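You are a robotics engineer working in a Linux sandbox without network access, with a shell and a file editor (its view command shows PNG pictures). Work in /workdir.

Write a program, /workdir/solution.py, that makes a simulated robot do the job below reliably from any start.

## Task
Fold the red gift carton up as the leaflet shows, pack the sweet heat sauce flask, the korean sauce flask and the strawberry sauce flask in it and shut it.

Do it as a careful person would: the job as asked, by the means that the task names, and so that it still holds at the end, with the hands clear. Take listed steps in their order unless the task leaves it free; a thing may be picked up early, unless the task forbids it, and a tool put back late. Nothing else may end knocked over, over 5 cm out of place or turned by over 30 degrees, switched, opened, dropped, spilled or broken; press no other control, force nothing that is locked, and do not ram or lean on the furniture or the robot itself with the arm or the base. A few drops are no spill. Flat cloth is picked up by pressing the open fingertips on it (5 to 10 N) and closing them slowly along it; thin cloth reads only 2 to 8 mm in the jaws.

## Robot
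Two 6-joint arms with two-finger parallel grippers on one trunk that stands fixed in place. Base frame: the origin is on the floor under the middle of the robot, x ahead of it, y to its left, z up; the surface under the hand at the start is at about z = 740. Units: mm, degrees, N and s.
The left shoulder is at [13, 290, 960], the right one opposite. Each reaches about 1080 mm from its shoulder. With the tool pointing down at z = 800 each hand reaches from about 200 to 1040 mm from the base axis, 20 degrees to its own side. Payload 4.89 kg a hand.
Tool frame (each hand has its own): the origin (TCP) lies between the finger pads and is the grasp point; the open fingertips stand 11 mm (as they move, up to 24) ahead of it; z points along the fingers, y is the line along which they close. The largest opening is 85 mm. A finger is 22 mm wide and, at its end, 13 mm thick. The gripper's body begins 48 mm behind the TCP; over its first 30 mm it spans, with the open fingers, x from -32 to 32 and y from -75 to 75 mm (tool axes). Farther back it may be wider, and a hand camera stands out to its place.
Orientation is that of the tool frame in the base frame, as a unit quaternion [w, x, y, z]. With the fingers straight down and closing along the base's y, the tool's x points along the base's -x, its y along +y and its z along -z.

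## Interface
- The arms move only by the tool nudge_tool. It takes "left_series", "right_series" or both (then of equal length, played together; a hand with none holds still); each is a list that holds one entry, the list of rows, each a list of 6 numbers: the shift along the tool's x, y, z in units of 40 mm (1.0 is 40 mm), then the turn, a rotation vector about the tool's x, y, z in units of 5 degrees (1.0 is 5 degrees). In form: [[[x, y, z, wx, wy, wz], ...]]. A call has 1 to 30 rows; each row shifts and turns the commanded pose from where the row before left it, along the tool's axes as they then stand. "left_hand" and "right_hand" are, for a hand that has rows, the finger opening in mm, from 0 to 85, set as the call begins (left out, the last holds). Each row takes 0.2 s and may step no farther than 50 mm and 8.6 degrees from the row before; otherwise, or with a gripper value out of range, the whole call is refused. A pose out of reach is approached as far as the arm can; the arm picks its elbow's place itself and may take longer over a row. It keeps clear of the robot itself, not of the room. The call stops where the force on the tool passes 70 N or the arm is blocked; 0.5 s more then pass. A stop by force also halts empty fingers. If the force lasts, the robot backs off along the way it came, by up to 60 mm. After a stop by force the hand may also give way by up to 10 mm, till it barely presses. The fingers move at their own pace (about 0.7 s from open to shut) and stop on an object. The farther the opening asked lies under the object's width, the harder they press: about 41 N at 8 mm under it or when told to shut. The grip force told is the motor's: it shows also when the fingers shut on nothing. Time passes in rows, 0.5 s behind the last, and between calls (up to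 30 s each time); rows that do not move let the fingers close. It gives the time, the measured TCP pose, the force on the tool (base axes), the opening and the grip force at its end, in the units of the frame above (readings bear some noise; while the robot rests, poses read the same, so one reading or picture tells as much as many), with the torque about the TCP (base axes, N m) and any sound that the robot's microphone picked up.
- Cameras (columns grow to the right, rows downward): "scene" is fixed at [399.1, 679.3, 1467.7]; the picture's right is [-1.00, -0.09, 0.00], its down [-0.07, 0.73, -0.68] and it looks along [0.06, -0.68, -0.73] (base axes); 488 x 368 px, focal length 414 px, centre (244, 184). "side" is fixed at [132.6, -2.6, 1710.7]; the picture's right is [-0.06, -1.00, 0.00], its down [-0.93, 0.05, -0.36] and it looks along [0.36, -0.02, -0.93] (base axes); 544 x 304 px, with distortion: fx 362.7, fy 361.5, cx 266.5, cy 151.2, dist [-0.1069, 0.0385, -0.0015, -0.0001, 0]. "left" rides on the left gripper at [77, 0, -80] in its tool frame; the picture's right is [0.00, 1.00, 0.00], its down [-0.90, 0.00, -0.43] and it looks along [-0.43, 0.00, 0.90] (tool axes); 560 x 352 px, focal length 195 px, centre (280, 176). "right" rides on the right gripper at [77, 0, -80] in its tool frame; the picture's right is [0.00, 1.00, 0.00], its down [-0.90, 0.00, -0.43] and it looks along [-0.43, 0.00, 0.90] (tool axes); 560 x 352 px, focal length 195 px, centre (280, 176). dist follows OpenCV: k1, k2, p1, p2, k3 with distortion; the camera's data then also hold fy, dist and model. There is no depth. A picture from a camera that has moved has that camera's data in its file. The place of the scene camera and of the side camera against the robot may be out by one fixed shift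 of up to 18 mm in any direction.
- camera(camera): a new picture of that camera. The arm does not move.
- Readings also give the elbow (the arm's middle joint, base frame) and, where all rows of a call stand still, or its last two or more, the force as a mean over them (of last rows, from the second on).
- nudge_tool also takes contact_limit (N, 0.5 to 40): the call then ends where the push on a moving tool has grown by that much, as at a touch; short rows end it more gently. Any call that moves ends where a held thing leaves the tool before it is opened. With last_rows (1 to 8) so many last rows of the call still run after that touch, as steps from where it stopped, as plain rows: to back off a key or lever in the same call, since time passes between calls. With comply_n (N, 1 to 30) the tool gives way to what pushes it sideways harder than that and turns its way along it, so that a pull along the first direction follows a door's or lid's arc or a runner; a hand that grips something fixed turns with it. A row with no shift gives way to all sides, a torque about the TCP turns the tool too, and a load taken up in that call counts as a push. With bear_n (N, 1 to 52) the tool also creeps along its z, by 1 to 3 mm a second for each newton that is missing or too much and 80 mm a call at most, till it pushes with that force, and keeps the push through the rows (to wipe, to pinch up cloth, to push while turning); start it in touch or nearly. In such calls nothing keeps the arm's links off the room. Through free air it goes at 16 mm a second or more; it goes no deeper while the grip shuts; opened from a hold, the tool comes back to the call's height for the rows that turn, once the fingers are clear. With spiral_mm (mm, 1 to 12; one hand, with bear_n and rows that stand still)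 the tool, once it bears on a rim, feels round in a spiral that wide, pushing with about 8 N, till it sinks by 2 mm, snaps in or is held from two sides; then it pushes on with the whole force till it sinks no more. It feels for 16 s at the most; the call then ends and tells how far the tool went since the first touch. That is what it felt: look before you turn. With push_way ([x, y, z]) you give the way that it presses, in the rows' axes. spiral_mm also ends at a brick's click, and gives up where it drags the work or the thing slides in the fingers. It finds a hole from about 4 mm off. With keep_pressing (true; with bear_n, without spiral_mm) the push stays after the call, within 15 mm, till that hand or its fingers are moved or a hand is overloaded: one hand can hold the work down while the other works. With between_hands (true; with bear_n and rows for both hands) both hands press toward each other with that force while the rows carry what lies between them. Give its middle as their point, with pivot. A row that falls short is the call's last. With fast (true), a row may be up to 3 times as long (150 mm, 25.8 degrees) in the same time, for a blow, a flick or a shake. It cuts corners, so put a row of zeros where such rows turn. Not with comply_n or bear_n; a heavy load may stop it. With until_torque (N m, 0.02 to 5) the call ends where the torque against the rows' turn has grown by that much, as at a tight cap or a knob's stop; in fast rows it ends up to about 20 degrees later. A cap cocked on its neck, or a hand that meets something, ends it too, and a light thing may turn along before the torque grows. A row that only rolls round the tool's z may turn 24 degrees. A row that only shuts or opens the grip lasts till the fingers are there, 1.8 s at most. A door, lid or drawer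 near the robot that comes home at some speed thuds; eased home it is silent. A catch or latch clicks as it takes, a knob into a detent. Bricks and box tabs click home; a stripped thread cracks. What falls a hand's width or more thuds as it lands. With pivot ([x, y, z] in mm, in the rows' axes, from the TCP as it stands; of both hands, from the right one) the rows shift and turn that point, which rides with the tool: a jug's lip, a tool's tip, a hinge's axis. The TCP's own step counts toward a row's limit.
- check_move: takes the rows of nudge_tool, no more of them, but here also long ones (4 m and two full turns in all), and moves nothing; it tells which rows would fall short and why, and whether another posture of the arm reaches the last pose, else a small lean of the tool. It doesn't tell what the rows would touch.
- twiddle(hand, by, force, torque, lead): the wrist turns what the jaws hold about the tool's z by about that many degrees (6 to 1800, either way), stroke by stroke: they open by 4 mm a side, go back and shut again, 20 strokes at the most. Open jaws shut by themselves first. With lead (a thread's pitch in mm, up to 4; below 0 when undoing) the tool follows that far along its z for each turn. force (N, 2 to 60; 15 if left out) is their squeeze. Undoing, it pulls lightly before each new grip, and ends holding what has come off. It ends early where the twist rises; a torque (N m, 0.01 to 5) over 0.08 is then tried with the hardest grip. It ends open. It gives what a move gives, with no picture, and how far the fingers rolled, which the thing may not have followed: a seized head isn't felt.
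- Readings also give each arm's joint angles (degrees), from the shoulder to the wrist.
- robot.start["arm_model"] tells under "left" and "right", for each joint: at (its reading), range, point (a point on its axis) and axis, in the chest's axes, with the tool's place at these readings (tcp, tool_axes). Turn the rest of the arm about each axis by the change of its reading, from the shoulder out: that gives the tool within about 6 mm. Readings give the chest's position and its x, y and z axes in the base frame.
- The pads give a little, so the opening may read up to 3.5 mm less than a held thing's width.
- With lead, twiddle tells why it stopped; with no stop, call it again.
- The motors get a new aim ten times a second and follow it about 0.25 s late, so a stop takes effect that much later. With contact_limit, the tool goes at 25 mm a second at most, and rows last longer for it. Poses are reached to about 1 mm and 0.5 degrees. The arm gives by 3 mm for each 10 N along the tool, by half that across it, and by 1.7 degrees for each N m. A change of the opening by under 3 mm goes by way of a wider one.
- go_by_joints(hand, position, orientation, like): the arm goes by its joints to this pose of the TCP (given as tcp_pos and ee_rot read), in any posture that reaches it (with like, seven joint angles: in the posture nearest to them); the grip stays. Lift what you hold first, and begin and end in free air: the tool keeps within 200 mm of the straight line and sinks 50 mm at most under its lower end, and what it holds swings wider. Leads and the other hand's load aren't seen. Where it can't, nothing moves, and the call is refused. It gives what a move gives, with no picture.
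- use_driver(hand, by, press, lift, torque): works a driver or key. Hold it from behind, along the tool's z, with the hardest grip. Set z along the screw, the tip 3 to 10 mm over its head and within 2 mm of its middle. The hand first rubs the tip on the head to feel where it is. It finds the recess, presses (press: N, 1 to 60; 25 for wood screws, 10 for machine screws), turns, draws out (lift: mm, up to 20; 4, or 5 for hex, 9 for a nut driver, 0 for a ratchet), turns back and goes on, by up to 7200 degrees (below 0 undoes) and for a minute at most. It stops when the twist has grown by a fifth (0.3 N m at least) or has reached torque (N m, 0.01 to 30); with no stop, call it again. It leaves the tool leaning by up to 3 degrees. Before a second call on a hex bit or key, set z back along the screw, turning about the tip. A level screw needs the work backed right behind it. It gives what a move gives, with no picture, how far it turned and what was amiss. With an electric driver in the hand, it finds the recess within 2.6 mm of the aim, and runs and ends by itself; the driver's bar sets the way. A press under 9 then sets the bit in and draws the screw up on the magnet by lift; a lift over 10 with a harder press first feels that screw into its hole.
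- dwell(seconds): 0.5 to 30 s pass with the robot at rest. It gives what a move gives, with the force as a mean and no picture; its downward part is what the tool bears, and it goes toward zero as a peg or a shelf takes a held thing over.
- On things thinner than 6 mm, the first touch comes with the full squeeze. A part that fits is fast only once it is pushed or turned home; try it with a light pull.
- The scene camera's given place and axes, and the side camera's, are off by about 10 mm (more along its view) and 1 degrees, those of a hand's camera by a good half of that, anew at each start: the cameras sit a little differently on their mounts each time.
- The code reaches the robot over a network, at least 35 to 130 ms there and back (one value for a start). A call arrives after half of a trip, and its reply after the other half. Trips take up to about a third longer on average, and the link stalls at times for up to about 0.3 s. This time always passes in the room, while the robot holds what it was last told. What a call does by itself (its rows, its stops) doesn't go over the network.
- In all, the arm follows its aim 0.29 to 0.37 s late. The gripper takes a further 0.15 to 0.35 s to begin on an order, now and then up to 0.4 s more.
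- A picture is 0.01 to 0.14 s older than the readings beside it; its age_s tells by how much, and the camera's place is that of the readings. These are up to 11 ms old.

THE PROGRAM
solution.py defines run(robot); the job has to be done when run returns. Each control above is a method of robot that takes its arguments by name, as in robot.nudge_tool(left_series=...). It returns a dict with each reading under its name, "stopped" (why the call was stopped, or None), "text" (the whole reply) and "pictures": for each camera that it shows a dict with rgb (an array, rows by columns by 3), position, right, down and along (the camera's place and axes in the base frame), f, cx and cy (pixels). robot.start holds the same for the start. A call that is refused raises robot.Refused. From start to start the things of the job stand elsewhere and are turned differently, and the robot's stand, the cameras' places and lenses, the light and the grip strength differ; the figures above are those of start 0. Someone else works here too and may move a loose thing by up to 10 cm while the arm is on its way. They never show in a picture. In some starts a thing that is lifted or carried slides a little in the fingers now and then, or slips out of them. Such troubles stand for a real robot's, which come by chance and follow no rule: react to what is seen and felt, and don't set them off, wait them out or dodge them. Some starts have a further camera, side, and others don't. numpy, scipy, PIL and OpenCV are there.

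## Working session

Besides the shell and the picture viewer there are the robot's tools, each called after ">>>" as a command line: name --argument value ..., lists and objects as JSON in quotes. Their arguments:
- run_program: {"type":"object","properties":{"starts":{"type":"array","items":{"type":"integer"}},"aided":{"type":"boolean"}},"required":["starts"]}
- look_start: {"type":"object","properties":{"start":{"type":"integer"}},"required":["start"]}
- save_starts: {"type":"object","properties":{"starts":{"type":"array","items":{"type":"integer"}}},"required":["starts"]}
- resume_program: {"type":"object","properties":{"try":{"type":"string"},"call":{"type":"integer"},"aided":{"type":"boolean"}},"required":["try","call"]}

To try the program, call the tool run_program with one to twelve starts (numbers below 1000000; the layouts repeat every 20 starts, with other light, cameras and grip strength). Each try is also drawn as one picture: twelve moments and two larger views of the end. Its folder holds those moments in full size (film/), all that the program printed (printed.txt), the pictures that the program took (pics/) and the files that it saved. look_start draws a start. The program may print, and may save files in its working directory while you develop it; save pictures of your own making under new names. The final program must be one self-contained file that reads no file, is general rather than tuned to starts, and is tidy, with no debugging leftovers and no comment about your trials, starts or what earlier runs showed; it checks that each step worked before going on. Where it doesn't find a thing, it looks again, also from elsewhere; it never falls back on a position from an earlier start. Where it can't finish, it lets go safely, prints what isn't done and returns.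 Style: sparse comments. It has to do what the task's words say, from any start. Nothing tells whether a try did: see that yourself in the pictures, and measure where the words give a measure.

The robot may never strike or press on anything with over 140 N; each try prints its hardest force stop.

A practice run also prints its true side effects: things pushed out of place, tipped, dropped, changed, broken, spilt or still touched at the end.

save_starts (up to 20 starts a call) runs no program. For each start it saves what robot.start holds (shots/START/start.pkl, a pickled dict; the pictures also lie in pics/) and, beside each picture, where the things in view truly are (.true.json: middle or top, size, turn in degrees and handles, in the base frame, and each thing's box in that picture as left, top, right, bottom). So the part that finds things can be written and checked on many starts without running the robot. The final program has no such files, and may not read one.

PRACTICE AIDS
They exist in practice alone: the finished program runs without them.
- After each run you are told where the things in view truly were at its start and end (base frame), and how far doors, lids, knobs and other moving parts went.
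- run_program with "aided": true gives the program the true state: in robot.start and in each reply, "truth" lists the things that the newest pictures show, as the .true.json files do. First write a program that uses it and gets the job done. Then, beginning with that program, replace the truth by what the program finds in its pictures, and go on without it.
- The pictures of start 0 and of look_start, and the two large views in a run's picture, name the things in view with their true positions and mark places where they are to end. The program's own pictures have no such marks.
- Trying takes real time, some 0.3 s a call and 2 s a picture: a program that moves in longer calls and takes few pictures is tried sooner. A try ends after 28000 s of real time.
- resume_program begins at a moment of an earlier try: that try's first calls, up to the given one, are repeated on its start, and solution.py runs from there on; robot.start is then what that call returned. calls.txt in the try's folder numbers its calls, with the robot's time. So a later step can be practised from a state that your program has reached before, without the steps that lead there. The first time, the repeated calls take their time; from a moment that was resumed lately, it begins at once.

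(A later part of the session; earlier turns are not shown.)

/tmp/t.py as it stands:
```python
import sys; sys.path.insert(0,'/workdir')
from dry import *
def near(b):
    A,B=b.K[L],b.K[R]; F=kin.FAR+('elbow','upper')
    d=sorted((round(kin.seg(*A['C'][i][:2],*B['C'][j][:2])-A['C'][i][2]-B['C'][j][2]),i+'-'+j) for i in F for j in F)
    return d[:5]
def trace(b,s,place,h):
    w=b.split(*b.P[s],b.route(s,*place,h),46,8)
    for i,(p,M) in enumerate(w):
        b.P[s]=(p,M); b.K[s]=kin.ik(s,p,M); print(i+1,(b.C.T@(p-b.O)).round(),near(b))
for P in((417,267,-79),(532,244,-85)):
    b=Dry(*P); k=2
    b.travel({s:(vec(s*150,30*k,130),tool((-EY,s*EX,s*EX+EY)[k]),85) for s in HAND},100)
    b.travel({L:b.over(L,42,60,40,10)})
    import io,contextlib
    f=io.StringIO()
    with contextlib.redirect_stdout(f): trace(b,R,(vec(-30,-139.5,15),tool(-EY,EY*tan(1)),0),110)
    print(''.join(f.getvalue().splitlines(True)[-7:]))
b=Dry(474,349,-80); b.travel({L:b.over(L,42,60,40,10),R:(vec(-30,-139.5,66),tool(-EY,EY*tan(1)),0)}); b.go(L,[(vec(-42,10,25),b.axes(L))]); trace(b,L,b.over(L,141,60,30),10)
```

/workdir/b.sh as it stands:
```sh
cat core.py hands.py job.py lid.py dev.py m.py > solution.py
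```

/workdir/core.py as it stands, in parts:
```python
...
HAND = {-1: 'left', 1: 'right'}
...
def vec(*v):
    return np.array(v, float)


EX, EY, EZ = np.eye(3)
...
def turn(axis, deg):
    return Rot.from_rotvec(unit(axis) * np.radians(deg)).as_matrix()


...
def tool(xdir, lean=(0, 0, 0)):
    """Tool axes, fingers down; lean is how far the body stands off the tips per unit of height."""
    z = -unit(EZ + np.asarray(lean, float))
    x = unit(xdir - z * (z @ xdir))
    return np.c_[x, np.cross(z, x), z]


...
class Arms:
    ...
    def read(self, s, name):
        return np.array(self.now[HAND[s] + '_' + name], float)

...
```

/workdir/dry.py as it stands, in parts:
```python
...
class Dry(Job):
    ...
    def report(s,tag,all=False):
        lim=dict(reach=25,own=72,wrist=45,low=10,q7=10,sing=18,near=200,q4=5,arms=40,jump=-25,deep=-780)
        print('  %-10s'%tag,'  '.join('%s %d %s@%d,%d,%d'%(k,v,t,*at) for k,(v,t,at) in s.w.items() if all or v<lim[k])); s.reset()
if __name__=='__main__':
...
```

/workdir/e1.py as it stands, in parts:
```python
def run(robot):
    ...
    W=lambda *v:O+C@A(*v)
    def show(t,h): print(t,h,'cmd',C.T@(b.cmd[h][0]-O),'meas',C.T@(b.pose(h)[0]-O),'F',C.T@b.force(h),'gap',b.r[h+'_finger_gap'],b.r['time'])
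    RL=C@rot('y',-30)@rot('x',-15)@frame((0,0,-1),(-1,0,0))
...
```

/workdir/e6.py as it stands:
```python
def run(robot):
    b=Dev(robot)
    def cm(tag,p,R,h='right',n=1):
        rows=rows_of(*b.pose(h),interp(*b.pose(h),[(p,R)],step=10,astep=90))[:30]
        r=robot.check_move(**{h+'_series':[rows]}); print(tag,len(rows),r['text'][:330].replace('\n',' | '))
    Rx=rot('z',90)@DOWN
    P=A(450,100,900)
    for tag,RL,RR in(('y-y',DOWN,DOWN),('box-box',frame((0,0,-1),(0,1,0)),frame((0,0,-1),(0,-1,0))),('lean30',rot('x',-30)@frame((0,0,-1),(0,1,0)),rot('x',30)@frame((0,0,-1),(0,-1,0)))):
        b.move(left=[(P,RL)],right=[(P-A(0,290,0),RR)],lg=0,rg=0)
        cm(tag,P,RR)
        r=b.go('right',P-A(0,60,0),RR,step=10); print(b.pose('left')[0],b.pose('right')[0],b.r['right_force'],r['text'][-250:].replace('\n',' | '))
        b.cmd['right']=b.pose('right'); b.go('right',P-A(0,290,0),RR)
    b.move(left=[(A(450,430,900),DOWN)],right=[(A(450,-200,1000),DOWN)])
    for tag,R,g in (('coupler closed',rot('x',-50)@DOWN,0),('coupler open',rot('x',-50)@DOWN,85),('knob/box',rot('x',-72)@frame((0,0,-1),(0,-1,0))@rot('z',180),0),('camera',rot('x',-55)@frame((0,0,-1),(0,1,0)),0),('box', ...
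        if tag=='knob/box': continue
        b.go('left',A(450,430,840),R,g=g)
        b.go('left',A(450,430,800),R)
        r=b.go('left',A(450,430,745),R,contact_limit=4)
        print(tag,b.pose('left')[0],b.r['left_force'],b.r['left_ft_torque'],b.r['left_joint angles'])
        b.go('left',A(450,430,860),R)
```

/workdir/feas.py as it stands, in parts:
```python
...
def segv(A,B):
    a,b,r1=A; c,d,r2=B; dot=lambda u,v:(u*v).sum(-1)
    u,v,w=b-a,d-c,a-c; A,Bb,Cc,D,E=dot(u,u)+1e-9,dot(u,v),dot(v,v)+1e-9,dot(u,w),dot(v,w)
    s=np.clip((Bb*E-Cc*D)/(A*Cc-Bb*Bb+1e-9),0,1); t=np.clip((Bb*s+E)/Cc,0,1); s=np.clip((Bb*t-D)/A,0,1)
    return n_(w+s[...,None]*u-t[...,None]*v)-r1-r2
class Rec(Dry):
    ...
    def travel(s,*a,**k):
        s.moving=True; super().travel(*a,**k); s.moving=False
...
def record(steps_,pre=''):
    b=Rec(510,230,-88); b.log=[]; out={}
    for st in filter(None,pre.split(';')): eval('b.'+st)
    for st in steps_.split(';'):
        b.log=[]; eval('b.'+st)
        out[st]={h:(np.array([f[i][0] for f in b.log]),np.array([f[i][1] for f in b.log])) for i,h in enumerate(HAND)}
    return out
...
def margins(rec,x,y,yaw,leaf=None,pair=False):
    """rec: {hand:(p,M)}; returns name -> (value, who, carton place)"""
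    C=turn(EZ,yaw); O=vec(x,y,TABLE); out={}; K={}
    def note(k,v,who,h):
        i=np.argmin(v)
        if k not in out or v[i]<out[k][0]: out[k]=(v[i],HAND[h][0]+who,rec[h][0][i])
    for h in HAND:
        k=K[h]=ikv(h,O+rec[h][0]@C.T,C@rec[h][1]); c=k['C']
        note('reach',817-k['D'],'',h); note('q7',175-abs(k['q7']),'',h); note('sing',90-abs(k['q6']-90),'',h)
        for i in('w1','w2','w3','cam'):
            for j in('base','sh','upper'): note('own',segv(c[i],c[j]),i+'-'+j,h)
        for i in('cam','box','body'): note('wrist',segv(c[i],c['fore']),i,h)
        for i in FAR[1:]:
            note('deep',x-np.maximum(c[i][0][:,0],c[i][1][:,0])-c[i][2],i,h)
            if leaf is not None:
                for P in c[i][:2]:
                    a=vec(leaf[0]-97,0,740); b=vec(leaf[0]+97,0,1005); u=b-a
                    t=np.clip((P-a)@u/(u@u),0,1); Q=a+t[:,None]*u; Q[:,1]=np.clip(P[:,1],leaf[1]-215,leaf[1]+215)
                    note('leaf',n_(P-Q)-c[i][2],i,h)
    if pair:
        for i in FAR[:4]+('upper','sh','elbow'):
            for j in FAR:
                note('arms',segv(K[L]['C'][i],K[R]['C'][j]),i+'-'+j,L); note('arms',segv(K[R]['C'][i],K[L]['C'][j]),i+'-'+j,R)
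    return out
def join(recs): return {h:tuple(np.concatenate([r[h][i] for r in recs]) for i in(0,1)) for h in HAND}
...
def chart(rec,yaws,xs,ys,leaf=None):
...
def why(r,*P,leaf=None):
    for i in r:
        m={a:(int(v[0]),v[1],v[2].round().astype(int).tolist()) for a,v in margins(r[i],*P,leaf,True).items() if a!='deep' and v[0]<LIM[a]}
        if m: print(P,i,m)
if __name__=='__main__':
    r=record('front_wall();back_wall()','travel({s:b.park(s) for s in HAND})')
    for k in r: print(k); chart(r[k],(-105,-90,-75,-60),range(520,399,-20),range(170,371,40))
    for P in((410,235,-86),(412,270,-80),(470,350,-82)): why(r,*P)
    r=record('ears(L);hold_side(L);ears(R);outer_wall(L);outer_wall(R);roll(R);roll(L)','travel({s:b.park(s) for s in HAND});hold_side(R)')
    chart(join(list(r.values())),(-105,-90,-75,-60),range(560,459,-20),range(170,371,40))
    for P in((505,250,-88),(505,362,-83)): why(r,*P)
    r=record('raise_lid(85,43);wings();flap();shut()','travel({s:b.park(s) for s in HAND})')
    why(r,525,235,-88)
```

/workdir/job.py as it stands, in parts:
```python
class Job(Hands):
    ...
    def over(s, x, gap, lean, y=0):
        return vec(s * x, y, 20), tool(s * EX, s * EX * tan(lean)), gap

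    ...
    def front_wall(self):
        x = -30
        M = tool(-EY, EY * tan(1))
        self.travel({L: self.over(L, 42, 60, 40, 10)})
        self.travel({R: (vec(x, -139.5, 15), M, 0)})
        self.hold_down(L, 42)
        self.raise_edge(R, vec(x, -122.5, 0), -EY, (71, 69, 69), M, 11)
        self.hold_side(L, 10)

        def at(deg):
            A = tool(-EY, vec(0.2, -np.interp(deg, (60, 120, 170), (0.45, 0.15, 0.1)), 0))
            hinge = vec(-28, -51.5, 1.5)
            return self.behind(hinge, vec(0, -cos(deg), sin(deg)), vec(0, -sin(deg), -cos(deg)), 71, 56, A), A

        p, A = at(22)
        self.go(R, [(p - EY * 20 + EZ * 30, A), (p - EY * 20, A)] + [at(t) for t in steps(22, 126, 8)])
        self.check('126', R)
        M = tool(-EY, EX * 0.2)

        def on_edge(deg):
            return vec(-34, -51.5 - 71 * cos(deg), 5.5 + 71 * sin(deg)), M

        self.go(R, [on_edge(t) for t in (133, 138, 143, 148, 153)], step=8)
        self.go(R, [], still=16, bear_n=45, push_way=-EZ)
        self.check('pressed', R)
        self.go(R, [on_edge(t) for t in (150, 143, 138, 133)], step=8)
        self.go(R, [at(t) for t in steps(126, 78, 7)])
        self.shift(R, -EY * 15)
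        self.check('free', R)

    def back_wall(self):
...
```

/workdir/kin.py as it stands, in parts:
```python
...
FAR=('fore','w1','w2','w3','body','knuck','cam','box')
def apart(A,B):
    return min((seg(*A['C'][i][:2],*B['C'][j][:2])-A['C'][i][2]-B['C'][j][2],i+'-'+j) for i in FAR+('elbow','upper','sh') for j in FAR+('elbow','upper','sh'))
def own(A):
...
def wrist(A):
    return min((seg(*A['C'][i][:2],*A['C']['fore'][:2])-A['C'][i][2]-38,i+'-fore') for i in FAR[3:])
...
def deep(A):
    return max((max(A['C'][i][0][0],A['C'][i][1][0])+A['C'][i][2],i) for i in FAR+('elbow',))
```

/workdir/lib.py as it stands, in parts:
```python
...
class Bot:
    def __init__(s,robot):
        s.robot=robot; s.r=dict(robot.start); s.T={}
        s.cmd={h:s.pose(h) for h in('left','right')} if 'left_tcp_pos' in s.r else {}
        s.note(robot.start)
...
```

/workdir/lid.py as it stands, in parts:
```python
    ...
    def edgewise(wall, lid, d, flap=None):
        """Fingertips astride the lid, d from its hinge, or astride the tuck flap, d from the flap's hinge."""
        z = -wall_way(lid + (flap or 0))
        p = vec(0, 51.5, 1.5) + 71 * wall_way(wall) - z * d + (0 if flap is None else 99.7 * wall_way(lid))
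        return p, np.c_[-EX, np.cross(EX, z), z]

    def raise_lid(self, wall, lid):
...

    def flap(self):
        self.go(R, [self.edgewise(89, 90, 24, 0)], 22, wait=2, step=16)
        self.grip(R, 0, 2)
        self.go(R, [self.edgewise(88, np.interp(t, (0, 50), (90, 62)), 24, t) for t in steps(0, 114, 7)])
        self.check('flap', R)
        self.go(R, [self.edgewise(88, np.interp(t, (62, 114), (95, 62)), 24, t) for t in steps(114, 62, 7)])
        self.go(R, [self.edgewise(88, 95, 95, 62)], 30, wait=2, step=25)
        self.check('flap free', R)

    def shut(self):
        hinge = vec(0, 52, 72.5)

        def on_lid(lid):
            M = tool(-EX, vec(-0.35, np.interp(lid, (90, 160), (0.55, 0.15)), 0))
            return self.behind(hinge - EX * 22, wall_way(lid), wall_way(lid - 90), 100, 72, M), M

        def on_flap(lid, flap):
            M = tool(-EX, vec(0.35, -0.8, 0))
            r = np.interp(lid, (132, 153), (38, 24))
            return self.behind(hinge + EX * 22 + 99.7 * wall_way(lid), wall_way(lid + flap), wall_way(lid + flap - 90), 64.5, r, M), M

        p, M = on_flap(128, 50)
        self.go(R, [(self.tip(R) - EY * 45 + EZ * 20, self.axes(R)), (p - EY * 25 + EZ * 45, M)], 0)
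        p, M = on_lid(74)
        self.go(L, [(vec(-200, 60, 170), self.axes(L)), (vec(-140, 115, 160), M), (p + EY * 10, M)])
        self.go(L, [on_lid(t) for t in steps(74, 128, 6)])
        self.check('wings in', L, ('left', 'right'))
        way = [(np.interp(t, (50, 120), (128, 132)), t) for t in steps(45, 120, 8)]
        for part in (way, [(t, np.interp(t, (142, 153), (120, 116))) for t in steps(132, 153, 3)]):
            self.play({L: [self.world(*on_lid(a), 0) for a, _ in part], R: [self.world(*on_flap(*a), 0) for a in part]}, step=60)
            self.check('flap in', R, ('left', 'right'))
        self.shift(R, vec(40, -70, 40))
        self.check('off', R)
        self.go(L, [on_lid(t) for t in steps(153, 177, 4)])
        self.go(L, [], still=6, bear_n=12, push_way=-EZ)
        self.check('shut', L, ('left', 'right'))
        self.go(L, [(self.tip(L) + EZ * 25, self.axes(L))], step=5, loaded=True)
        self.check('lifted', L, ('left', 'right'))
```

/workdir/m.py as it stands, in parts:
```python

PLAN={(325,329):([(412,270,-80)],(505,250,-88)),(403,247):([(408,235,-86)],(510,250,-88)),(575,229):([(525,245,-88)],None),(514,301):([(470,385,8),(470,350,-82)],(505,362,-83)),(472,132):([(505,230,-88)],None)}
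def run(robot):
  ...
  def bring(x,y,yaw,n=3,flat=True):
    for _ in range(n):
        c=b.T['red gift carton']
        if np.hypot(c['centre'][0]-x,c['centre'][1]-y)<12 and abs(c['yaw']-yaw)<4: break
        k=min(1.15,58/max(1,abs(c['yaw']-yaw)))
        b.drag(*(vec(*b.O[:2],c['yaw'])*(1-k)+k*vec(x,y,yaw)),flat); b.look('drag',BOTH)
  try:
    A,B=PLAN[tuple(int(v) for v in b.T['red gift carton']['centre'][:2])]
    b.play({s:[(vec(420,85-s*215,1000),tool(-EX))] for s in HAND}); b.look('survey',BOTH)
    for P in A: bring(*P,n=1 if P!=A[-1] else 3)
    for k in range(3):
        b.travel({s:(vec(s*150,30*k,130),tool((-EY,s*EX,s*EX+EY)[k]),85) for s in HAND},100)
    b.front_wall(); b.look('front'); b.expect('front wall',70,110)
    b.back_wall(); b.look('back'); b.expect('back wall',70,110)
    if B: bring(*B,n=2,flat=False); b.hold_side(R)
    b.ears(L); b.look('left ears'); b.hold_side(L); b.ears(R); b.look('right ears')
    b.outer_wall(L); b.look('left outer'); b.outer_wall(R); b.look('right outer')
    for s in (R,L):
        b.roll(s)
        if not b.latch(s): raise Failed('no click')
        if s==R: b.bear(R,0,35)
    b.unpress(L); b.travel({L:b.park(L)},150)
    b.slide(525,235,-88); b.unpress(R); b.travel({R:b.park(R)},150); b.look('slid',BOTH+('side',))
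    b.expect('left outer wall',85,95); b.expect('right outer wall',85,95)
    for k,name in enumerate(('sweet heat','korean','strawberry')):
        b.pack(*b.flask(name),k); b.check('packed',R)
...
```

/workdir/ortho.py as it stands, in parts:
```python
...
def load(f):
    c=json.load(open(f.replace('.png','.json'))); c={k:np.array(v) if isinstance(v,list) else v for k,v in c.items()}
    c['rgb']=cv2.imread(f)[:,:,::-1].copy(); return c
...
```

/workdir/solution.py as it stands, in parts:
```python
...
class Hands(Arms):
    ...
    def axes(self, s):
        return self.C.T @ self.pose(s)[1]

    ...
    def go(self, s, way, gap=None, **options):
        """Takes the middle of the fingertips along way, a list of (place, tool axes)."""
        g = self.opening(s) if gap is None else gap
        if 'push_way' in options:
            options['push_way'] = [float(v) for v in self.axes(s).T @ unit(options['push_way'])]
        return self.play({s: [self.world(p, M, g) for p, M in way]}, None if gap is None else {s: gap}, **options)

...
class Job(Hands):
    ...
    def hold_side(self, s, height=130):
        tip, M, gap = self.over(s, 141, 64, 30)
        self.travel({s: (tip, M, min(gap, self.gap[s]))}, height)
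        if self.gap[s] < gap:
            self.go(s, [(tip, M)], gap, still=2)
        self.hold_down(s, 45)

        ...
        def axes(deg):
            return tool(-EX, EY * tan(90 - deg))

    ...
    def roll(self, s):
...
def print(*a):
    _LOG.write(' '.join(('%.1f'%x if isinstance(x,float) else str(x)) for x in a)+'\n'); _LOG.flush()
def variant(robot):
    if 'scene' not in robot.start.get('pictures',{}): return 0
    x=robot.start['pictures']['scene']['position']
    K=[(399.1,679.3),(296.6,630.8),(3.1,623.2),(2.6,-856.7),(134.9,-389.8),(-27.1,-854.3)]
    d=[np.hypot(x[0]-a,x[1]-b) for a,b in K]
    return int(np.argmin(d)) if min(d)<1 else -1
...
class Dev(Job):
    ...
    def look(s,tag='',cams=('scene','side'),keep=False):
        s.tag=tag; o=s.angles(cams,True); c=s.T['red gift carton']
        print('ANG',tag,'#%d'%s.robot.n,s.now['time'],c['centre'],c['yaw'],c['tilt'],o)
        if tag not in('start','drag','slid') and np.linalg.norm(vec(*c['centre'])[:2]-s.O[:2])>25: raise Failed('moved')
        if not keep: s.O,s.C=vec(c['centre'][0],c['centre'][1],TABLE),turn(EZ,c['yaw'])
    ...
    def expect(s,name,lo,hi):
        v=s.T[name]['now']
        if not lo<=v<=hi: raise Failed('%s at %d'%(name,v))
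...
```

```bash
cd /workdir && python3 - <<'E'
s=open('job.py').read()
s=s.replace("self.travel({L: self.over(L, 42, 60, 40, 10)})\n        self.travel({R: (vec(x, -139.5, 15), M, 0)})","self.travel({R: (vec(x, -139.5, 15), M, 0)}, 90)\n        self.travel({L: self.over(L, 42, 44, 40, -2)})")
s=s.replace("(0.45, 0.15, 0.1)","(0.2, 0.12, 0.1)")
open('job.py','w').write(s)
s=open('feas.py').read()
s=s[:s.index("if __name__")]+'''if __name__=='__main__':
    r=record('back_wall()','travel({s:(vec(s*150,60,130),tool(s*EX+EY),85) for s in HAND},100)')
    chart(r['back_wall()'],(-105,-90,-75,-60),range(520,399,-20),range(170,371,40))
    for P in((410,235,-86),(412,270,-80),(470,350,-82)): why(r,*P)
    r=record('front_wall()','travel({s:(vec(s*138,0,60),tool(-EY),0) for s in HAND})')
    chart(r['front_wall()'],(-105,-90,-75,-60),range(560,459,-20),range(170,371,40))
    for P in((505,250,-88),(505,362,-83),(525,362,-80)): why(r,*P)
'''
open('feas.py','w').write(s)
E
python3 feas.py; sed -i "s/F=kin.FAR+('elbow','upper')/F=kin.FAR+('elbow','upper','sh')/" /tmp/t.py; sed -i 's/d\[:5\]/d[:3]/' /tmp/t.py; python3 /tmp/t.py | sed -n '3,6p;17,20p'
```

```text
     yaw -105                | yaw -90                 | yaw -75                 | yaw -60                
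     170 210 250 290 330 370 | 170 210 250 290 330 370 | 170 210 250 290 330 370 | 170 210 250 290 330 370
 520   .   .   .   .   .   . |   .   .   .   .   .   . |   .   .   .   .   .   . |   .   .   .   .   . r10
 500   .   .   .   .   .   . |   .   .   .   .   .   . |   .   .   .   .   .   . |   .   .   .   .   .   .
 480   .   .   .   .   .   . |   .   .   .   .   . o 2 |   .   .   .   .   .   . |   .   .   .   .   .   .
 460   .   .   . o 4 o10 o10 |   .   .   .   . o 9 o17 |   .   .   .   .   . o 2 |   .   .   .   .   .   .
 440   .   . o 6 o18 o23 o21 |   .   .   . o 8 o22 o30 |   .   .   .   . o 1 o17 |   .   .   .   .   .   .
 420   . o 1 o19 o30 o32 o27 |   .   . o 1 o21 o34 o39 |   .   .   .   . o14 o30 |   .   .   .   .   .   .
 400   . o13 o30 o38 o36 o27 |   .   . o12 o32 o43 o43 |   .   .   . o 4 o25 o40 |   .   .   .   .   . o12
deep [400, 412, 400, 364]
     yaw -105                | yaw -90                 | yaw -75                 | yaw -60                
     170 210 250 290 330 370 | 170 210 250 290 330 370 | 170 210 250 290 330 370 | 170 210 250 290 330 370
 560 a43 a49 a54 a58 a60 a60 | a17 a26 a34 a42 a49 a54 |   .   . a 6 a15 a25 a33 |   .   .   .   . r 0 r34
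 540 a43 a49 a54 a58 a60 a60 | a18 a27 a35 a43 a50 a55 |   .   . a 7 a17 a26 a35 |   .   .   .   .   . r23
 520 a43 a50 a55 a58 a60 a59 | a18 a27 a36 a44 a51 a56 |   .   . a 8 a19 a29 a37 |   .   .   .   .   . r12
 500 a43 a50 a55 a59 a60 a59 | a18 a28 a37 a45 a52 a57 |   .   . a10 a21 a31 a40 | o 7 o 7 o 0   . a 1 a13
 480 a43 a50 a56 a59 a60 a58 | a18 a29 a38 a47 a54 a58 |   .   . a11 a23 a33 a42 | o28 o27 o19 o 6 a 4 a16
 460 a43 a51 a56 a59 a59 a71 | a19 a30 a40 a48 a55 a66 |   . a 1 a13 a27 a45 a50 | o49 o48 o39 o24 a 8 a31
deep [119, 87, 91, 121]
(505, 250, -88) front_wall() {'arms': (1, 'lw2-w2', [-138, 0, 84])}
(505, 362, -83) front_wall() {'arms': (-13, 'lw2-w2', [-138, 0, 84])}
(525, 362, -80) front_wall() {'reach': (19, 'r', [-29, 12, 61]), 'arms': (-7, 'lw2-w2', [-138, 0, 84])}
18 [ -12. -119.  131.] [(20, 'sh-cam'), (48, 'upper-cam'), (55, 'upper-w3')]
19 [ -21. -129.  131.] [(-1, 'sh-cam'), (27, 'upper-cam'), (42, 'upper-w3')]
20 [ -30. -139.  130.] [(-21, 'sh-cam'), (6, 'upper-cam'), (29, 'upper-w3')]
21 [ -30. -139.   85.] [(-11, 'sh-cam'), (16, 'upper-cam'), (32, 'sh-body')]
1 [-86.   7.  39.] [(22, 'sh-cam'), (39, 'upper-cam'), (40, 'upper-w2')]
2 [-118.    3.   37.] [(15, 'sh-cam'), (34, 'upper-cam'), (40, 'upper-w2')]
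3 [-151.    0.   36.] [(9, 'sh-cam'), (29, 'upper-cam'), (41, 'upper-w2')]
```

```bash
cd /workdir && python3 - <<'E'
s=open('job.py').read()
s=s.replace("self.travel({R: (vec(x, -139.5, 15), M, 0)}, 90)\n        self.travel({L: self.over(L, 42, 44, 40, -2)})","self.travel({L: self.over(L, 42, 44, 40, -2)})\n        self.travel({R: (vec(x, -139.5, 15), M, 0)}, 90)")
open('job.py','w').write(s)
s=open('feas.py').read()
s=s.replace("segv(K[L]['C'][i],K[R]['C'][j]),i","segv(K[L]['C'][i],K[R]['C'][j])+25*(i=='sh'),i").replace("segv(K[R]['C'][i],K[L]['C'][j]),i","segv(K[R]['C'][i],K[L]['C'][j])+25*(i=='sh'),i")
a=s.index("    r=record('back_wall()'"); b=s.index("    r=record('front_wall()'")
s=s[:a]+s[b:]
open('feas.py','w').write(s)
s=open('kin.py').read()
s=s.replace("-B['C'][j][2],i+'-'+j) for i in FAR+('elbow','upper','sh')","-B['C'][j][2]+25*('sh' in(i,j)),i+'-'+j) for i in FAR+('elbow','upper','sh')")
open('kin.py','w').write(s)
E
python3 feas.py
```

```text
     yaw -105                | yaw -90                 | yaw -75                 | yaw -60                
     170 210 250 290 330 370 | 170 210 250 290 330 370 | 170 210 250 290 330 370 | 170 210 250 290 330 370
 560   .   .   .   . r 3 r39 |   .   .   .   .   . r23 |   .   .   .   .   . r28 |   .   .   .   . r 0 r34
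 540   .   .   .   .   . r30 |   .   .   .   .   . r12 |   .   .   .   .   . r17 |   .   .   .   .   . r23
 520   .   .   .   .   . r22 |   .   .   .   .   . r 1 |   .   .   .   .   . r 6 |   .   .   .   .   . r12
 500   .   .   .   . a12 a28 |   .   .   .   .   . a12 |   .   .   .   .   .   . | o 7 o 7 o 0   .   . r 2
 480   .   . a 0 a16 a28 a44 |   .   .   .   . a15 a28 |   .   .   .   . a 0 a 8 | o28 o27 o19 o 6   .   .
 460   .   . a16 a32 a44 a60 |   .   .   . a11 a33 a47 |   .   .   . a 2 a20 a29 | o49 o48 o39 o24 o 5 a 9
deep [119, 87, 91, 121]
(525, 362, -80) front_wall() {'reach': (19, 'r', [-29, 12, 61])}
```

```bash
cd /workdir && python3 - <<'E'
s=open('m.py').read()
s=s.replace("""    b.front_wall(); b.look('front'); b.expect('front wall',70,110)
    b.back_wall(); b.look('back'); b.expect('back wall',70,110)
    if B: bring(*B,n=2,flat=False); b.hold_side(R)
""","""    b.back_wall(); b.look('back'); b.expect('back wall',70,110)
    if B: bring(*B,n=2,flat=False)
    b.front_wall(); b.look('front'); b.expect('front wall',70,110)
    b.travel({R:b.over(R,141,64,30)},110); b.hold_side(R,10)
""")
s=s.replace("([(412,270,-80)],(505,250,-88))","([(418,270,-75)],(510,255,-86))").replace("([(408,235,-86)],(510,250,-88))","([(415,240,-77)],(510,250,-86))").replace("(470,350,-82)],(505,362,-83))","(485,350,-72)],(512,358,-81))")
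open('m.py','w').write(s)
s=open('lid.py').read()
s=s.replace("""    def flap(self):
""","""    def flap(self):
        self.go(L, [(vec(-230, 60, 150), tool(-EX, -EX * 0.3))])
""").replace("[(vec(-200, 60, 170), self.axes(L)), (vec(-140, 115, 160), M)","[(vec(-140, 115, 160), M)")
open('lid.py','w').write(s)
E
cat > mock.py <<'E'
"""kinematic stand-in for the robot: catches code errors, refusals and near collisions"""
import numpy as np,sys,pickle,kin,os,json,glob
from scipy.spatial.transform import Rotation as Rot
H={-1:'left',1:'right'}
class Refused(Exception): pass
class Mock:
    Refused=Refused
    def __init__(s,n):
        s.start=pickle.load(open(f'/workdir/shots/{n}/start.pkl','rb')); s.t=0; s.calls=0; s.w={}; s.pics=0
        s.T={t['name']:t for f in glob.glob(f'/workdir/shots/{n}/pics/*.true.json') for t in json.load(open(f))['things']}
        s.start['truth']=list(s.T.values())
        s.P={h:(np.array(s.start[H[h]+'_tcp_pos']),Rot.from_quat(np.roll(s.start[H[h]+'_ee_rot'],-1)).as_matrix()) for h in H}
        s.g={h:85. for h in H}; s.f={h:np.zeros(3) for h in H}; s.K={h:kin.ik(h,*s.P[h]) for h in H}; s.step=None
    def frames(s):
        f=sys._getframe(); o=[]
        while f:
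            if 'solution' in f.f_code.co_filename: o.append(f)
            f=f.f_back
        return o[::-1]
    def job(s): return [f.f_locals['self'] for f in s.frames() if 'self' in f.f_locals and hasattr(f.f_locals['self'],'O')] or [f.f_locals['s'] for f in s.frames() if hasattr(f.f_locals.get('s'),'O')]
    def reply(s,text=''):
        r=dict(time=s.t,stopped=None,text=text,pictures={})
        for h in H:
            p,M=s.P[h]; r.update({H[h]+'_tcp_pos':list(p),H[h]+'_ee_rot':list(np.roll(Rot.from_matrix(M).as_quat(),1)),H[h]+'_force':list(s.f[h]),H[h]+'_finger_gap':s.g[h],H[h]+'_joint angles':[0]*7,H[h]+'_grip_force':0})
        return r
    def note(s,k,v,t,at):
        if k not in s.w or v<s.w[k][0]: s.w[k]=(v,t,at)
    def flush(s):
        lim=dict(reach=15,own=70,wrist=33,low=10,q7=6,sing=18,q4=3,arms=33,jump=-25,deep=-790)
        o='  '.join('%s %d %s@%d,%d,%d'%(k,v,t,*at) for k,(v,t,at) in s.w.items() if v<lim[k]); s.w={}
        if o: print('  %5.0f %-22s'%(s.t,s.step),o)
    def nudge_tool(s,left_series=None,right_series=None,left_hand=None,right_hand=None,**o):
        names=[f.f_code.co_name for f in s.frames()]; name='.'.join([n for n in names[1:] if n not in('play','go','<lambda>','<module>')][:3])
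        if name!=s.step: s.flush(); s.step=name
        S={h:v[0] for h,v in((-1,left_series),(1,right_series)) if v}; n={len(v) for v in S.values()}; assert len(n)==1; n=n.pop(); assert 1<=n<=30
        for h,g in((-1,left_hand),(1,right_hand)):
            if g is not None: assert 0<=g<=85 and h in S; s.g[h]=max(g,50 if 'pack' in names and g==0 else 0)
        J=s.job()[0]
        for h in S:
            p,M=s.P[h]; s.P[h]=(p-M@(M.T@s.f[h]*np.array([.15,.15,.3])),M); s.f[h]=np.zeros(3)
        for i in range(n):
            for h in S:
                r=np.array(S[h][i]); assert np.isfinite(r).all() and np.linalg.norm(r[:3])*40<=50 and np.linalg.norm(r[3:])*5<=8.6,(name,r)
                p,M=s.P[h]; s.P[h]=(p+M@r[:3]*40,M@Rot.from_rotvec(np.radians(r[3:]*5)).as_matrix())
                old=s.K[h]['q']; k=s.K[h]=kin.ik(h,*s.P[h]); t=H[h][0]; at=J.C.T@(s.P[h][0]-J.O)
                s.note('reach',817-k['D'],t,at); a=kin.own(k); s.note('own',a[0],t+a[1],at); a=kin.low(k); s.note('low',a[0],t+a[1],at); a=kin.wrist(k); s.note('wrist',a[0],t+a[1],at)
                s.note('q7',175-abs(k['q'][5]),t,at); s.note('sing',90-abs(k['q'][4]-90),t,at); a=kin.deep(k); s.note('deep',-a[0],t+a[1],at); s.note('q4',164-k['q'][2],t,at); s.note('jump',-abs(k['q']-old).max(),t,at)
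            if i%2==(n-1)%2: s.note('arms',*kin.apart(s.K[-1],s.K[1]),at)
        if 'bear_n' in o:
            for h in S:
                p,M=s.P[h]; s.f[h]=-M@np.array(o.get('push_way',[0,0,1.]))*o['bear_n']
        s.t+=n*.2+.7; s.calls+=1
        return s.reply('click' if 'latch' in names and s.g[list(S)[0]]<12 else '')
    def go_by_joints(s,**a): s.t+=1; return s.reply()
    def dwell(s,seconds): s.t+=seconds; return s.reply()
    def camera(s,camera):
        s.pics+=1; r=s.reply(); J=s.job()[0]; c=s.T['red gift carton']
        if J.O[2]: c.update(centre=[*J.O[:2],741],yaw=np.degrees(np.arctan2(J.C[1,0],J.C[0,0])))
        for k,v in dict(front_wall=88,back_wall=85,left_outer_wall=90,right_outer_wall=90,lid=-42).items(): k='red gift carton '+k.replace('_',' '); s.T[k]=dict(name=k,now=v)
        r['truth']=list(s.T.values()); r['pictures']={camera:dict(rgb=np.zeros((4,4,3),np.uint8))}; return r
if __name__=='__main__':
    os.chdir('/tmp'); src=open('/workdir/solution.py').read()
    for n in sys.argv[1:]:
        print('start',n); g={}; exec(compile(src,'solution.py','exec'),g); m=Mock(int(n)); g['run'](m); m.flush(); print('  end',round(m.t),'s',m.calls,'calls',m.pics,'pictures',[l for l in open('/tmp/log.txt') if 'FAIL' in l])
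E
./b.sh; (python3 mock.py 1 7 > /tmp/a.txt 2>&1 & python3 mock.py 18 13 > /tmp/b.txt 2>&1; wait); cat /tmp/a.txt /tmp/b.txt
```

```text
start 1
     71 back_wall.travel.travel deep -816 lw2@0,280,80
     80 back_wall.f            deep -812 lw2@0,276,60
    388 roll.f                 arms -1 knuck-knuck@61,0,57
    392 latch.bear.f           arms 10 knuck-knuck@79,12,40
    395 bear.f                 arms 11 knuck-knuck@79,15,28
    399 roll.travel.travel     arms 10 knuck-knuck@-34,0,28
    412 roll.f                 arms 30 knuck-knuck@-62,0,57
    561 flap.f                 arms 23 upper-w3@0,-63,218
    573 shut.f                 deep -803 lw3@-147,126,180  arms 10 upper-w3@0,-86,228
  end 586 s 245 calls 176 pictures []
start 7
     56 back_wall.travel.travel deep -819 lw2@0,280,80
     65 back_wall.f            deep -815 lw2@0,276,60
    373 roll.f                 arms -1 knuck-knuck@61,0,57
    377 latch.bear.f           arms 10 knuck-knuck@79,12,40
    380 bear.f                 arms 11 knuck-knuck@79,15,28
    384 roll.travel.travel     arms 10 knuck-knuck@-34,0,28
    397 roll.f                 arms 30 knuck-knuck@-61,0,57
    547 flap.f                 arms 23 upper-w3@0,-63,218
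    558 shut.f                 deep -803 lw3@-147,126,180  arms 10 upper-w3@0,-86,228
  end 571 s 239 calls 172 pictures []
start 18
     36 back_wall.travel.travel deep -876 lbox@0,303,129
     54 back_wall.raise_edge.f deep -884 lbox@0,311,69
     61 back_wall.travel.travel deep -930 lw2@0,280,79
     70 back_wall.f            deep -926 lw2@0,276,60
     71 back_wall.grip.f       deep -891 lw2@0,242,56
    100 back_wall.f            deep -898 lw3@0,155,151
    110 front_wall.travel.travel deep -841 lw3@-94,150,227
    351 roll.f                 arms -1 knuck-knuck@61,0,57
    355 latch.bear.f           arms 10 knuck-knuck@79,12,40
    357 bear.f                 arms 11 knuck-knuck@79,15,28
    362 roll.travel.travel     arms 10 knuck-knuck@-34,0,28
    375 roll.f                 arms 30 knuck-knuck@-61,0,57
    529 flap.f                 arms 23 upper-w3@0,-63,218
    541 shut.f                 deep -803 lw3@-147,126,180  arms 10 upper-w3@0,-86,228
  end 553 s 230 calls 164 pictures []
start 13
     64 back_wall.travel.travel deep -833 lbox@0,303,129
     82 back_wall.raise_edge.f deep -841 lbox@0,311,69
     88 back_wall.travel.travel deep -886 lw2@0,280,79
     97 back_wall.f            deep -882 lw2@0,276,60
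     99 back_wall.grip.f       deep -849 lw2@0,242,56
    127 back_wall.f            deep -855 lw3@0,155,151
    392 roll.f                 arms -1 knuck-knuck@62,0,57
    396 latch.bear.f           arms 10 knuck-knuck@79,12,40
    398 bear.f                 arms 11 knuck-knuck@79,15,28
    403 roll.travel.travel     arms 10 knuck-knuck@-34,0,28
    416 roll.f                 arms 30 knuck-knuck@-62,0,57
    561 flap.f                 arms 23 upper-w3@0,-63,218
    573 shut.f                 deep -803 lw3@-147,126,180  arms 10 upper-w3@0,-86,228
  end 585 s 242 calls 176 pictures []
```

```bash
cd /workdir && for r in 033 034 035; do grep -A1 "def floor" runs/${r}_start0/solution.py | tail -1; done; sed -n '/^def run/,$p' runs/035_start0/solution.py; cut -c1-140 runs/035_start0/log.txt | head -50
```

```text
        return vec(s * 30, 0, 20), tool(-EY, s * EX * 0.25), 0
        return vec(s * 30, 0, 20), tool(-EY, s * EX * 0.25), 0
def run(robot):
  b=Dev(robot); v=variant(robot)
  b.hard=45
  try:
    b.show('L',L); b.show('R',R)
    b.travel({L:b.floor(L)},20); b.hold_down(L,45); b.look('held')
    b.roll(R); ok=b.latch(R,(20,28)); b.look('right side')
    if not ok:
        b.go(R,[(b.tip(R)+EZ*2,b.axes(R))],17,loaded=True)
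        b.seat(L,-1,10); b.leave(L,24); b.check('front seated',L)
        b.seat(L,1,10); b.look('walls')
        ok=b.latch(R); b.leave(L,24); b.look('right side')
    if ok:
        b.bear(R,0,35)
        b.roll(L); ok=b.latch(L); b.unpress(L); b.look('left side'); b.unpress(R); b.look('both')
  except Failed as e: print('FAILED',e)
ANG start #3 325.9 [514.0, 219.0, 741.0] -86.0 0 bw=68 fw=79 lbe=73 lfe=78 low=35 rbe=68 rfe=78 riw=27 row=34
L l [-16.6  -0.5   2.2] F [-0.2 -5.2 45.6] g 0.2 325.9
R r [190.8  -3.3 104.6] F [ 0.  -0.2  0.1] g 0.0 325.9
ANG held #10 333.4 [514.0, 219.0, 741.0] -86.0 0 bw=68 fw=79 lbe=73 lfe=78 liw=26 low=35 rbe=68 rfe=78 riw=27
[86. 68. 26.] r [81.4 -0.7 83. ] F [-0.1  0.5  1. ] g 66.4 | 0 0 -86  rbe=90 rfe=90 riw=51 row=90 rwt=11
[90. 92. 20.] r [69.3  0.7 68.1] F [0.3 0.5 1.3] g 66.7 | 0 0 -86  rbe=92 rfe=93 riw=75 rwt=14
narrow r [63.   0.2 60.2] F [-0.5 -0.1  1.8] g 48.7 | 0 0 -86  rbe=89 rfe=89 riw=95 row=89
down r [61.7 -0.2 36.7] F [ 1.4 -0.6  0.4] g 48.7 | 0 0 -86  riw=124 rwt=10
   STOP stopped in row 2 (right hand): the held thing left the tool; the commanded pose is now the measured one
gap 16 r [76.1  0.  33.3] F [-7.5  2.6 -0.1] g 17.5 | 0 0 -86  riw=126 row=90 rwt=41
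   STOP stopped in row 1 (right hand): the held thing left the tool; the commanded pose is now the measured one
lean r [78.4 20.9 24.1] F [-4.1 -2.5  2. ] g 16.6 | 0 0 -86  riw=124 rwt=50
pressed 17 20 r [79.4 21.7 14.5] F [-1.  -2.3 19.4] g 15.9 | 0 1 -86  riw=112 rwt=64
pressed 6 20 r [80.4 21.8 14.2] F [ 3.  -0.2 20.5] g 9.5 | 0 1 -86  riw=114 rwt=66
pressed 12 48 r [78.4 21.9 13.3] F [ 3.3 -3.6 38.5] g 12.9 | 0 1 -86  riw=108 rwt=69
again r [78.  22.  13.4] F [ 3.1 -4.2 39. ] g 16.8 | 0 1 -86  riw=104
pressed 17 28 r [78.1 22.1 13.5] F [ 0.4 -1.6 29.4] g 16.8 | 0 1 -86  fw=80
pressed 6 28 r [79.9 22.  13.4] F [ 2.6 -1.3 28. ] g 10.3 | 0 1 -86  riw=109
   TXT heard: click
pressed 12 48 r [78.5 22.4 12. ] F [ 4.6 -3.2 41.8] g 12.9 | 0 1 -86  riw=97 rwt=82
ANG right side #46 373.9 [516.0, 219.0, 741.0] -86.0 0 bw=67 fw=81 lbe=73 lfe=78 low=35 rbe=89 rfe=90 riw=97 row=90 rwt=82
pressed 0 35 r [80.2 20.4 11.8] F [ 5.2 -1.1 35.4] g 9.8 | 0 0 -86  rwt=84
[86. 68. 26.] l [-82.9  -1.4  81.9] F [-0.8  0.8  1.4] g 65.4 | 0 1 -86  lbe=90 lfe=90 liw=51 low=90 lwt=11 riw=95
[90. 92. 20.] l [-67.4   1.9  68.3] F [-0.9 -0.7  1.9] g 65.9 | 0 1 -86  liw=76 lwt=14
narrow l [-62.8  -0.2  60.3] F [-0.3  0.7  1. ] g 48.2 | 0 1 -86  liw=95 lwt=12
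down l [-63.1   0.4  35.9] F [-0.5  0.8  1. ] g 48.2 | -1 1 -86  liw=125 lwt=10 rwt=86
   STOP stopped in row 2 (left hand): the held thing left the tool; the commanded pose is now the measured one
gap 16 l [-77.8   0.4  33.6] F [ 3.8 -0.2  0.3] g 17.8 | -1 1 -86  lwt=40
   STOP stopped in row 3 (left hand): the held thing left the tool; the commanded pose is now the measured one
   STOP stopped in row 3 (left hand): the held thing left the tool; the commanded pose is now the measured one
lean l [-78.7  20.5  25. ] F [-0.1 -1.4  2.9] g 16.3 | -1 2 -87  fw=83 lwt=47
pressed 17 20 l [-78.2  21.6  13.4] F [ 2.7 -0.9 20.2] g 18.7 | -2 2 -86  liw=98 lwt=74 riw=93
pressed 6 20 l [-81.6  21.6  13.3] F [-4.2 -0.2 20.3] g 10.7 | -1 2 -86  liw=109 lwt=69 rwt=88
   TXT heard: click
pressed 12 48 l [-80.2  21.3  11.2] F [-4.5 -2.8 39.2] g 12.8 | -1 2 -86  liw=93 lwt=87
open l [-79.6  20.1  13.3] F [-3.8  6.7 10. ] g 36.2 | -1 1 -86  
clear l [-77.4 -14.9 101. ] F [-0.7 -0.2  0.2] g 36.2 | -2 1 -86  
ANG left side #82 419.1 [517.0, 222.0, 742.0] -86.0 0 bw=66 fw=83 lfe=89 liw=94 low=90 lwt=86 rbe=89 rfe=89 riw=93 row=90 rwt=88
open r [81.8 19.1 13.9] F [-0.3  4.3  8.2] g 36.0 | 0 0 -86  
clear r [ 77.  -14.6  98.5] F [-0.6 -0.3 -0.1] g 36.0 | 1 -2 -86  
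ANG both #88 424.5 [515.0, 220.0, 741.0] -86.0 0 fw=83 lbe=89 lfe=89 liw=94 low=90 lwt=86 rbe=89 rfe=89 riw=92 row=90 rwt=87
```

```bash
cd /workdir && python3 - <<'E'
s=open('lid.py').read()
s=s.replace("""        return p, np.c_[-EX, np.cross(EX, z), z]
""","""        y = np.cross(EX, z)
        return p, turn(y, 0 if flap is None else 25) @ np.c_[-EX, y, z]
""")
s=s.replace("self.go(R, [self.edgewise(89, 90, 24, 0)], 22, wait=2, step=16)","self.go(R, [self.edgewise(89, 90, 120), self.edgewise(89, 90, 24, 0)], 22, wait=2, step=16)")
open('lid.py','w').write(s)
s=open('mock.py').read()
s=s.replace("deep=-790","deep=-2790").replace("'<lambda>',","'<lambda>','f',")
open('mock.py','w').write(s)
E
./b.sh; python3 mock.py 18 | tail -4
```

```text
    357 bear                   arms 11 knuck-knuck@79,15,28
    362 roll.travel.travel     arms 10 knuck-knuck@-34,0,28
    375 roll                   arms 30 knuck-knuck@-61,0,57
  end 554 s 230 calls 164 pictures []
```

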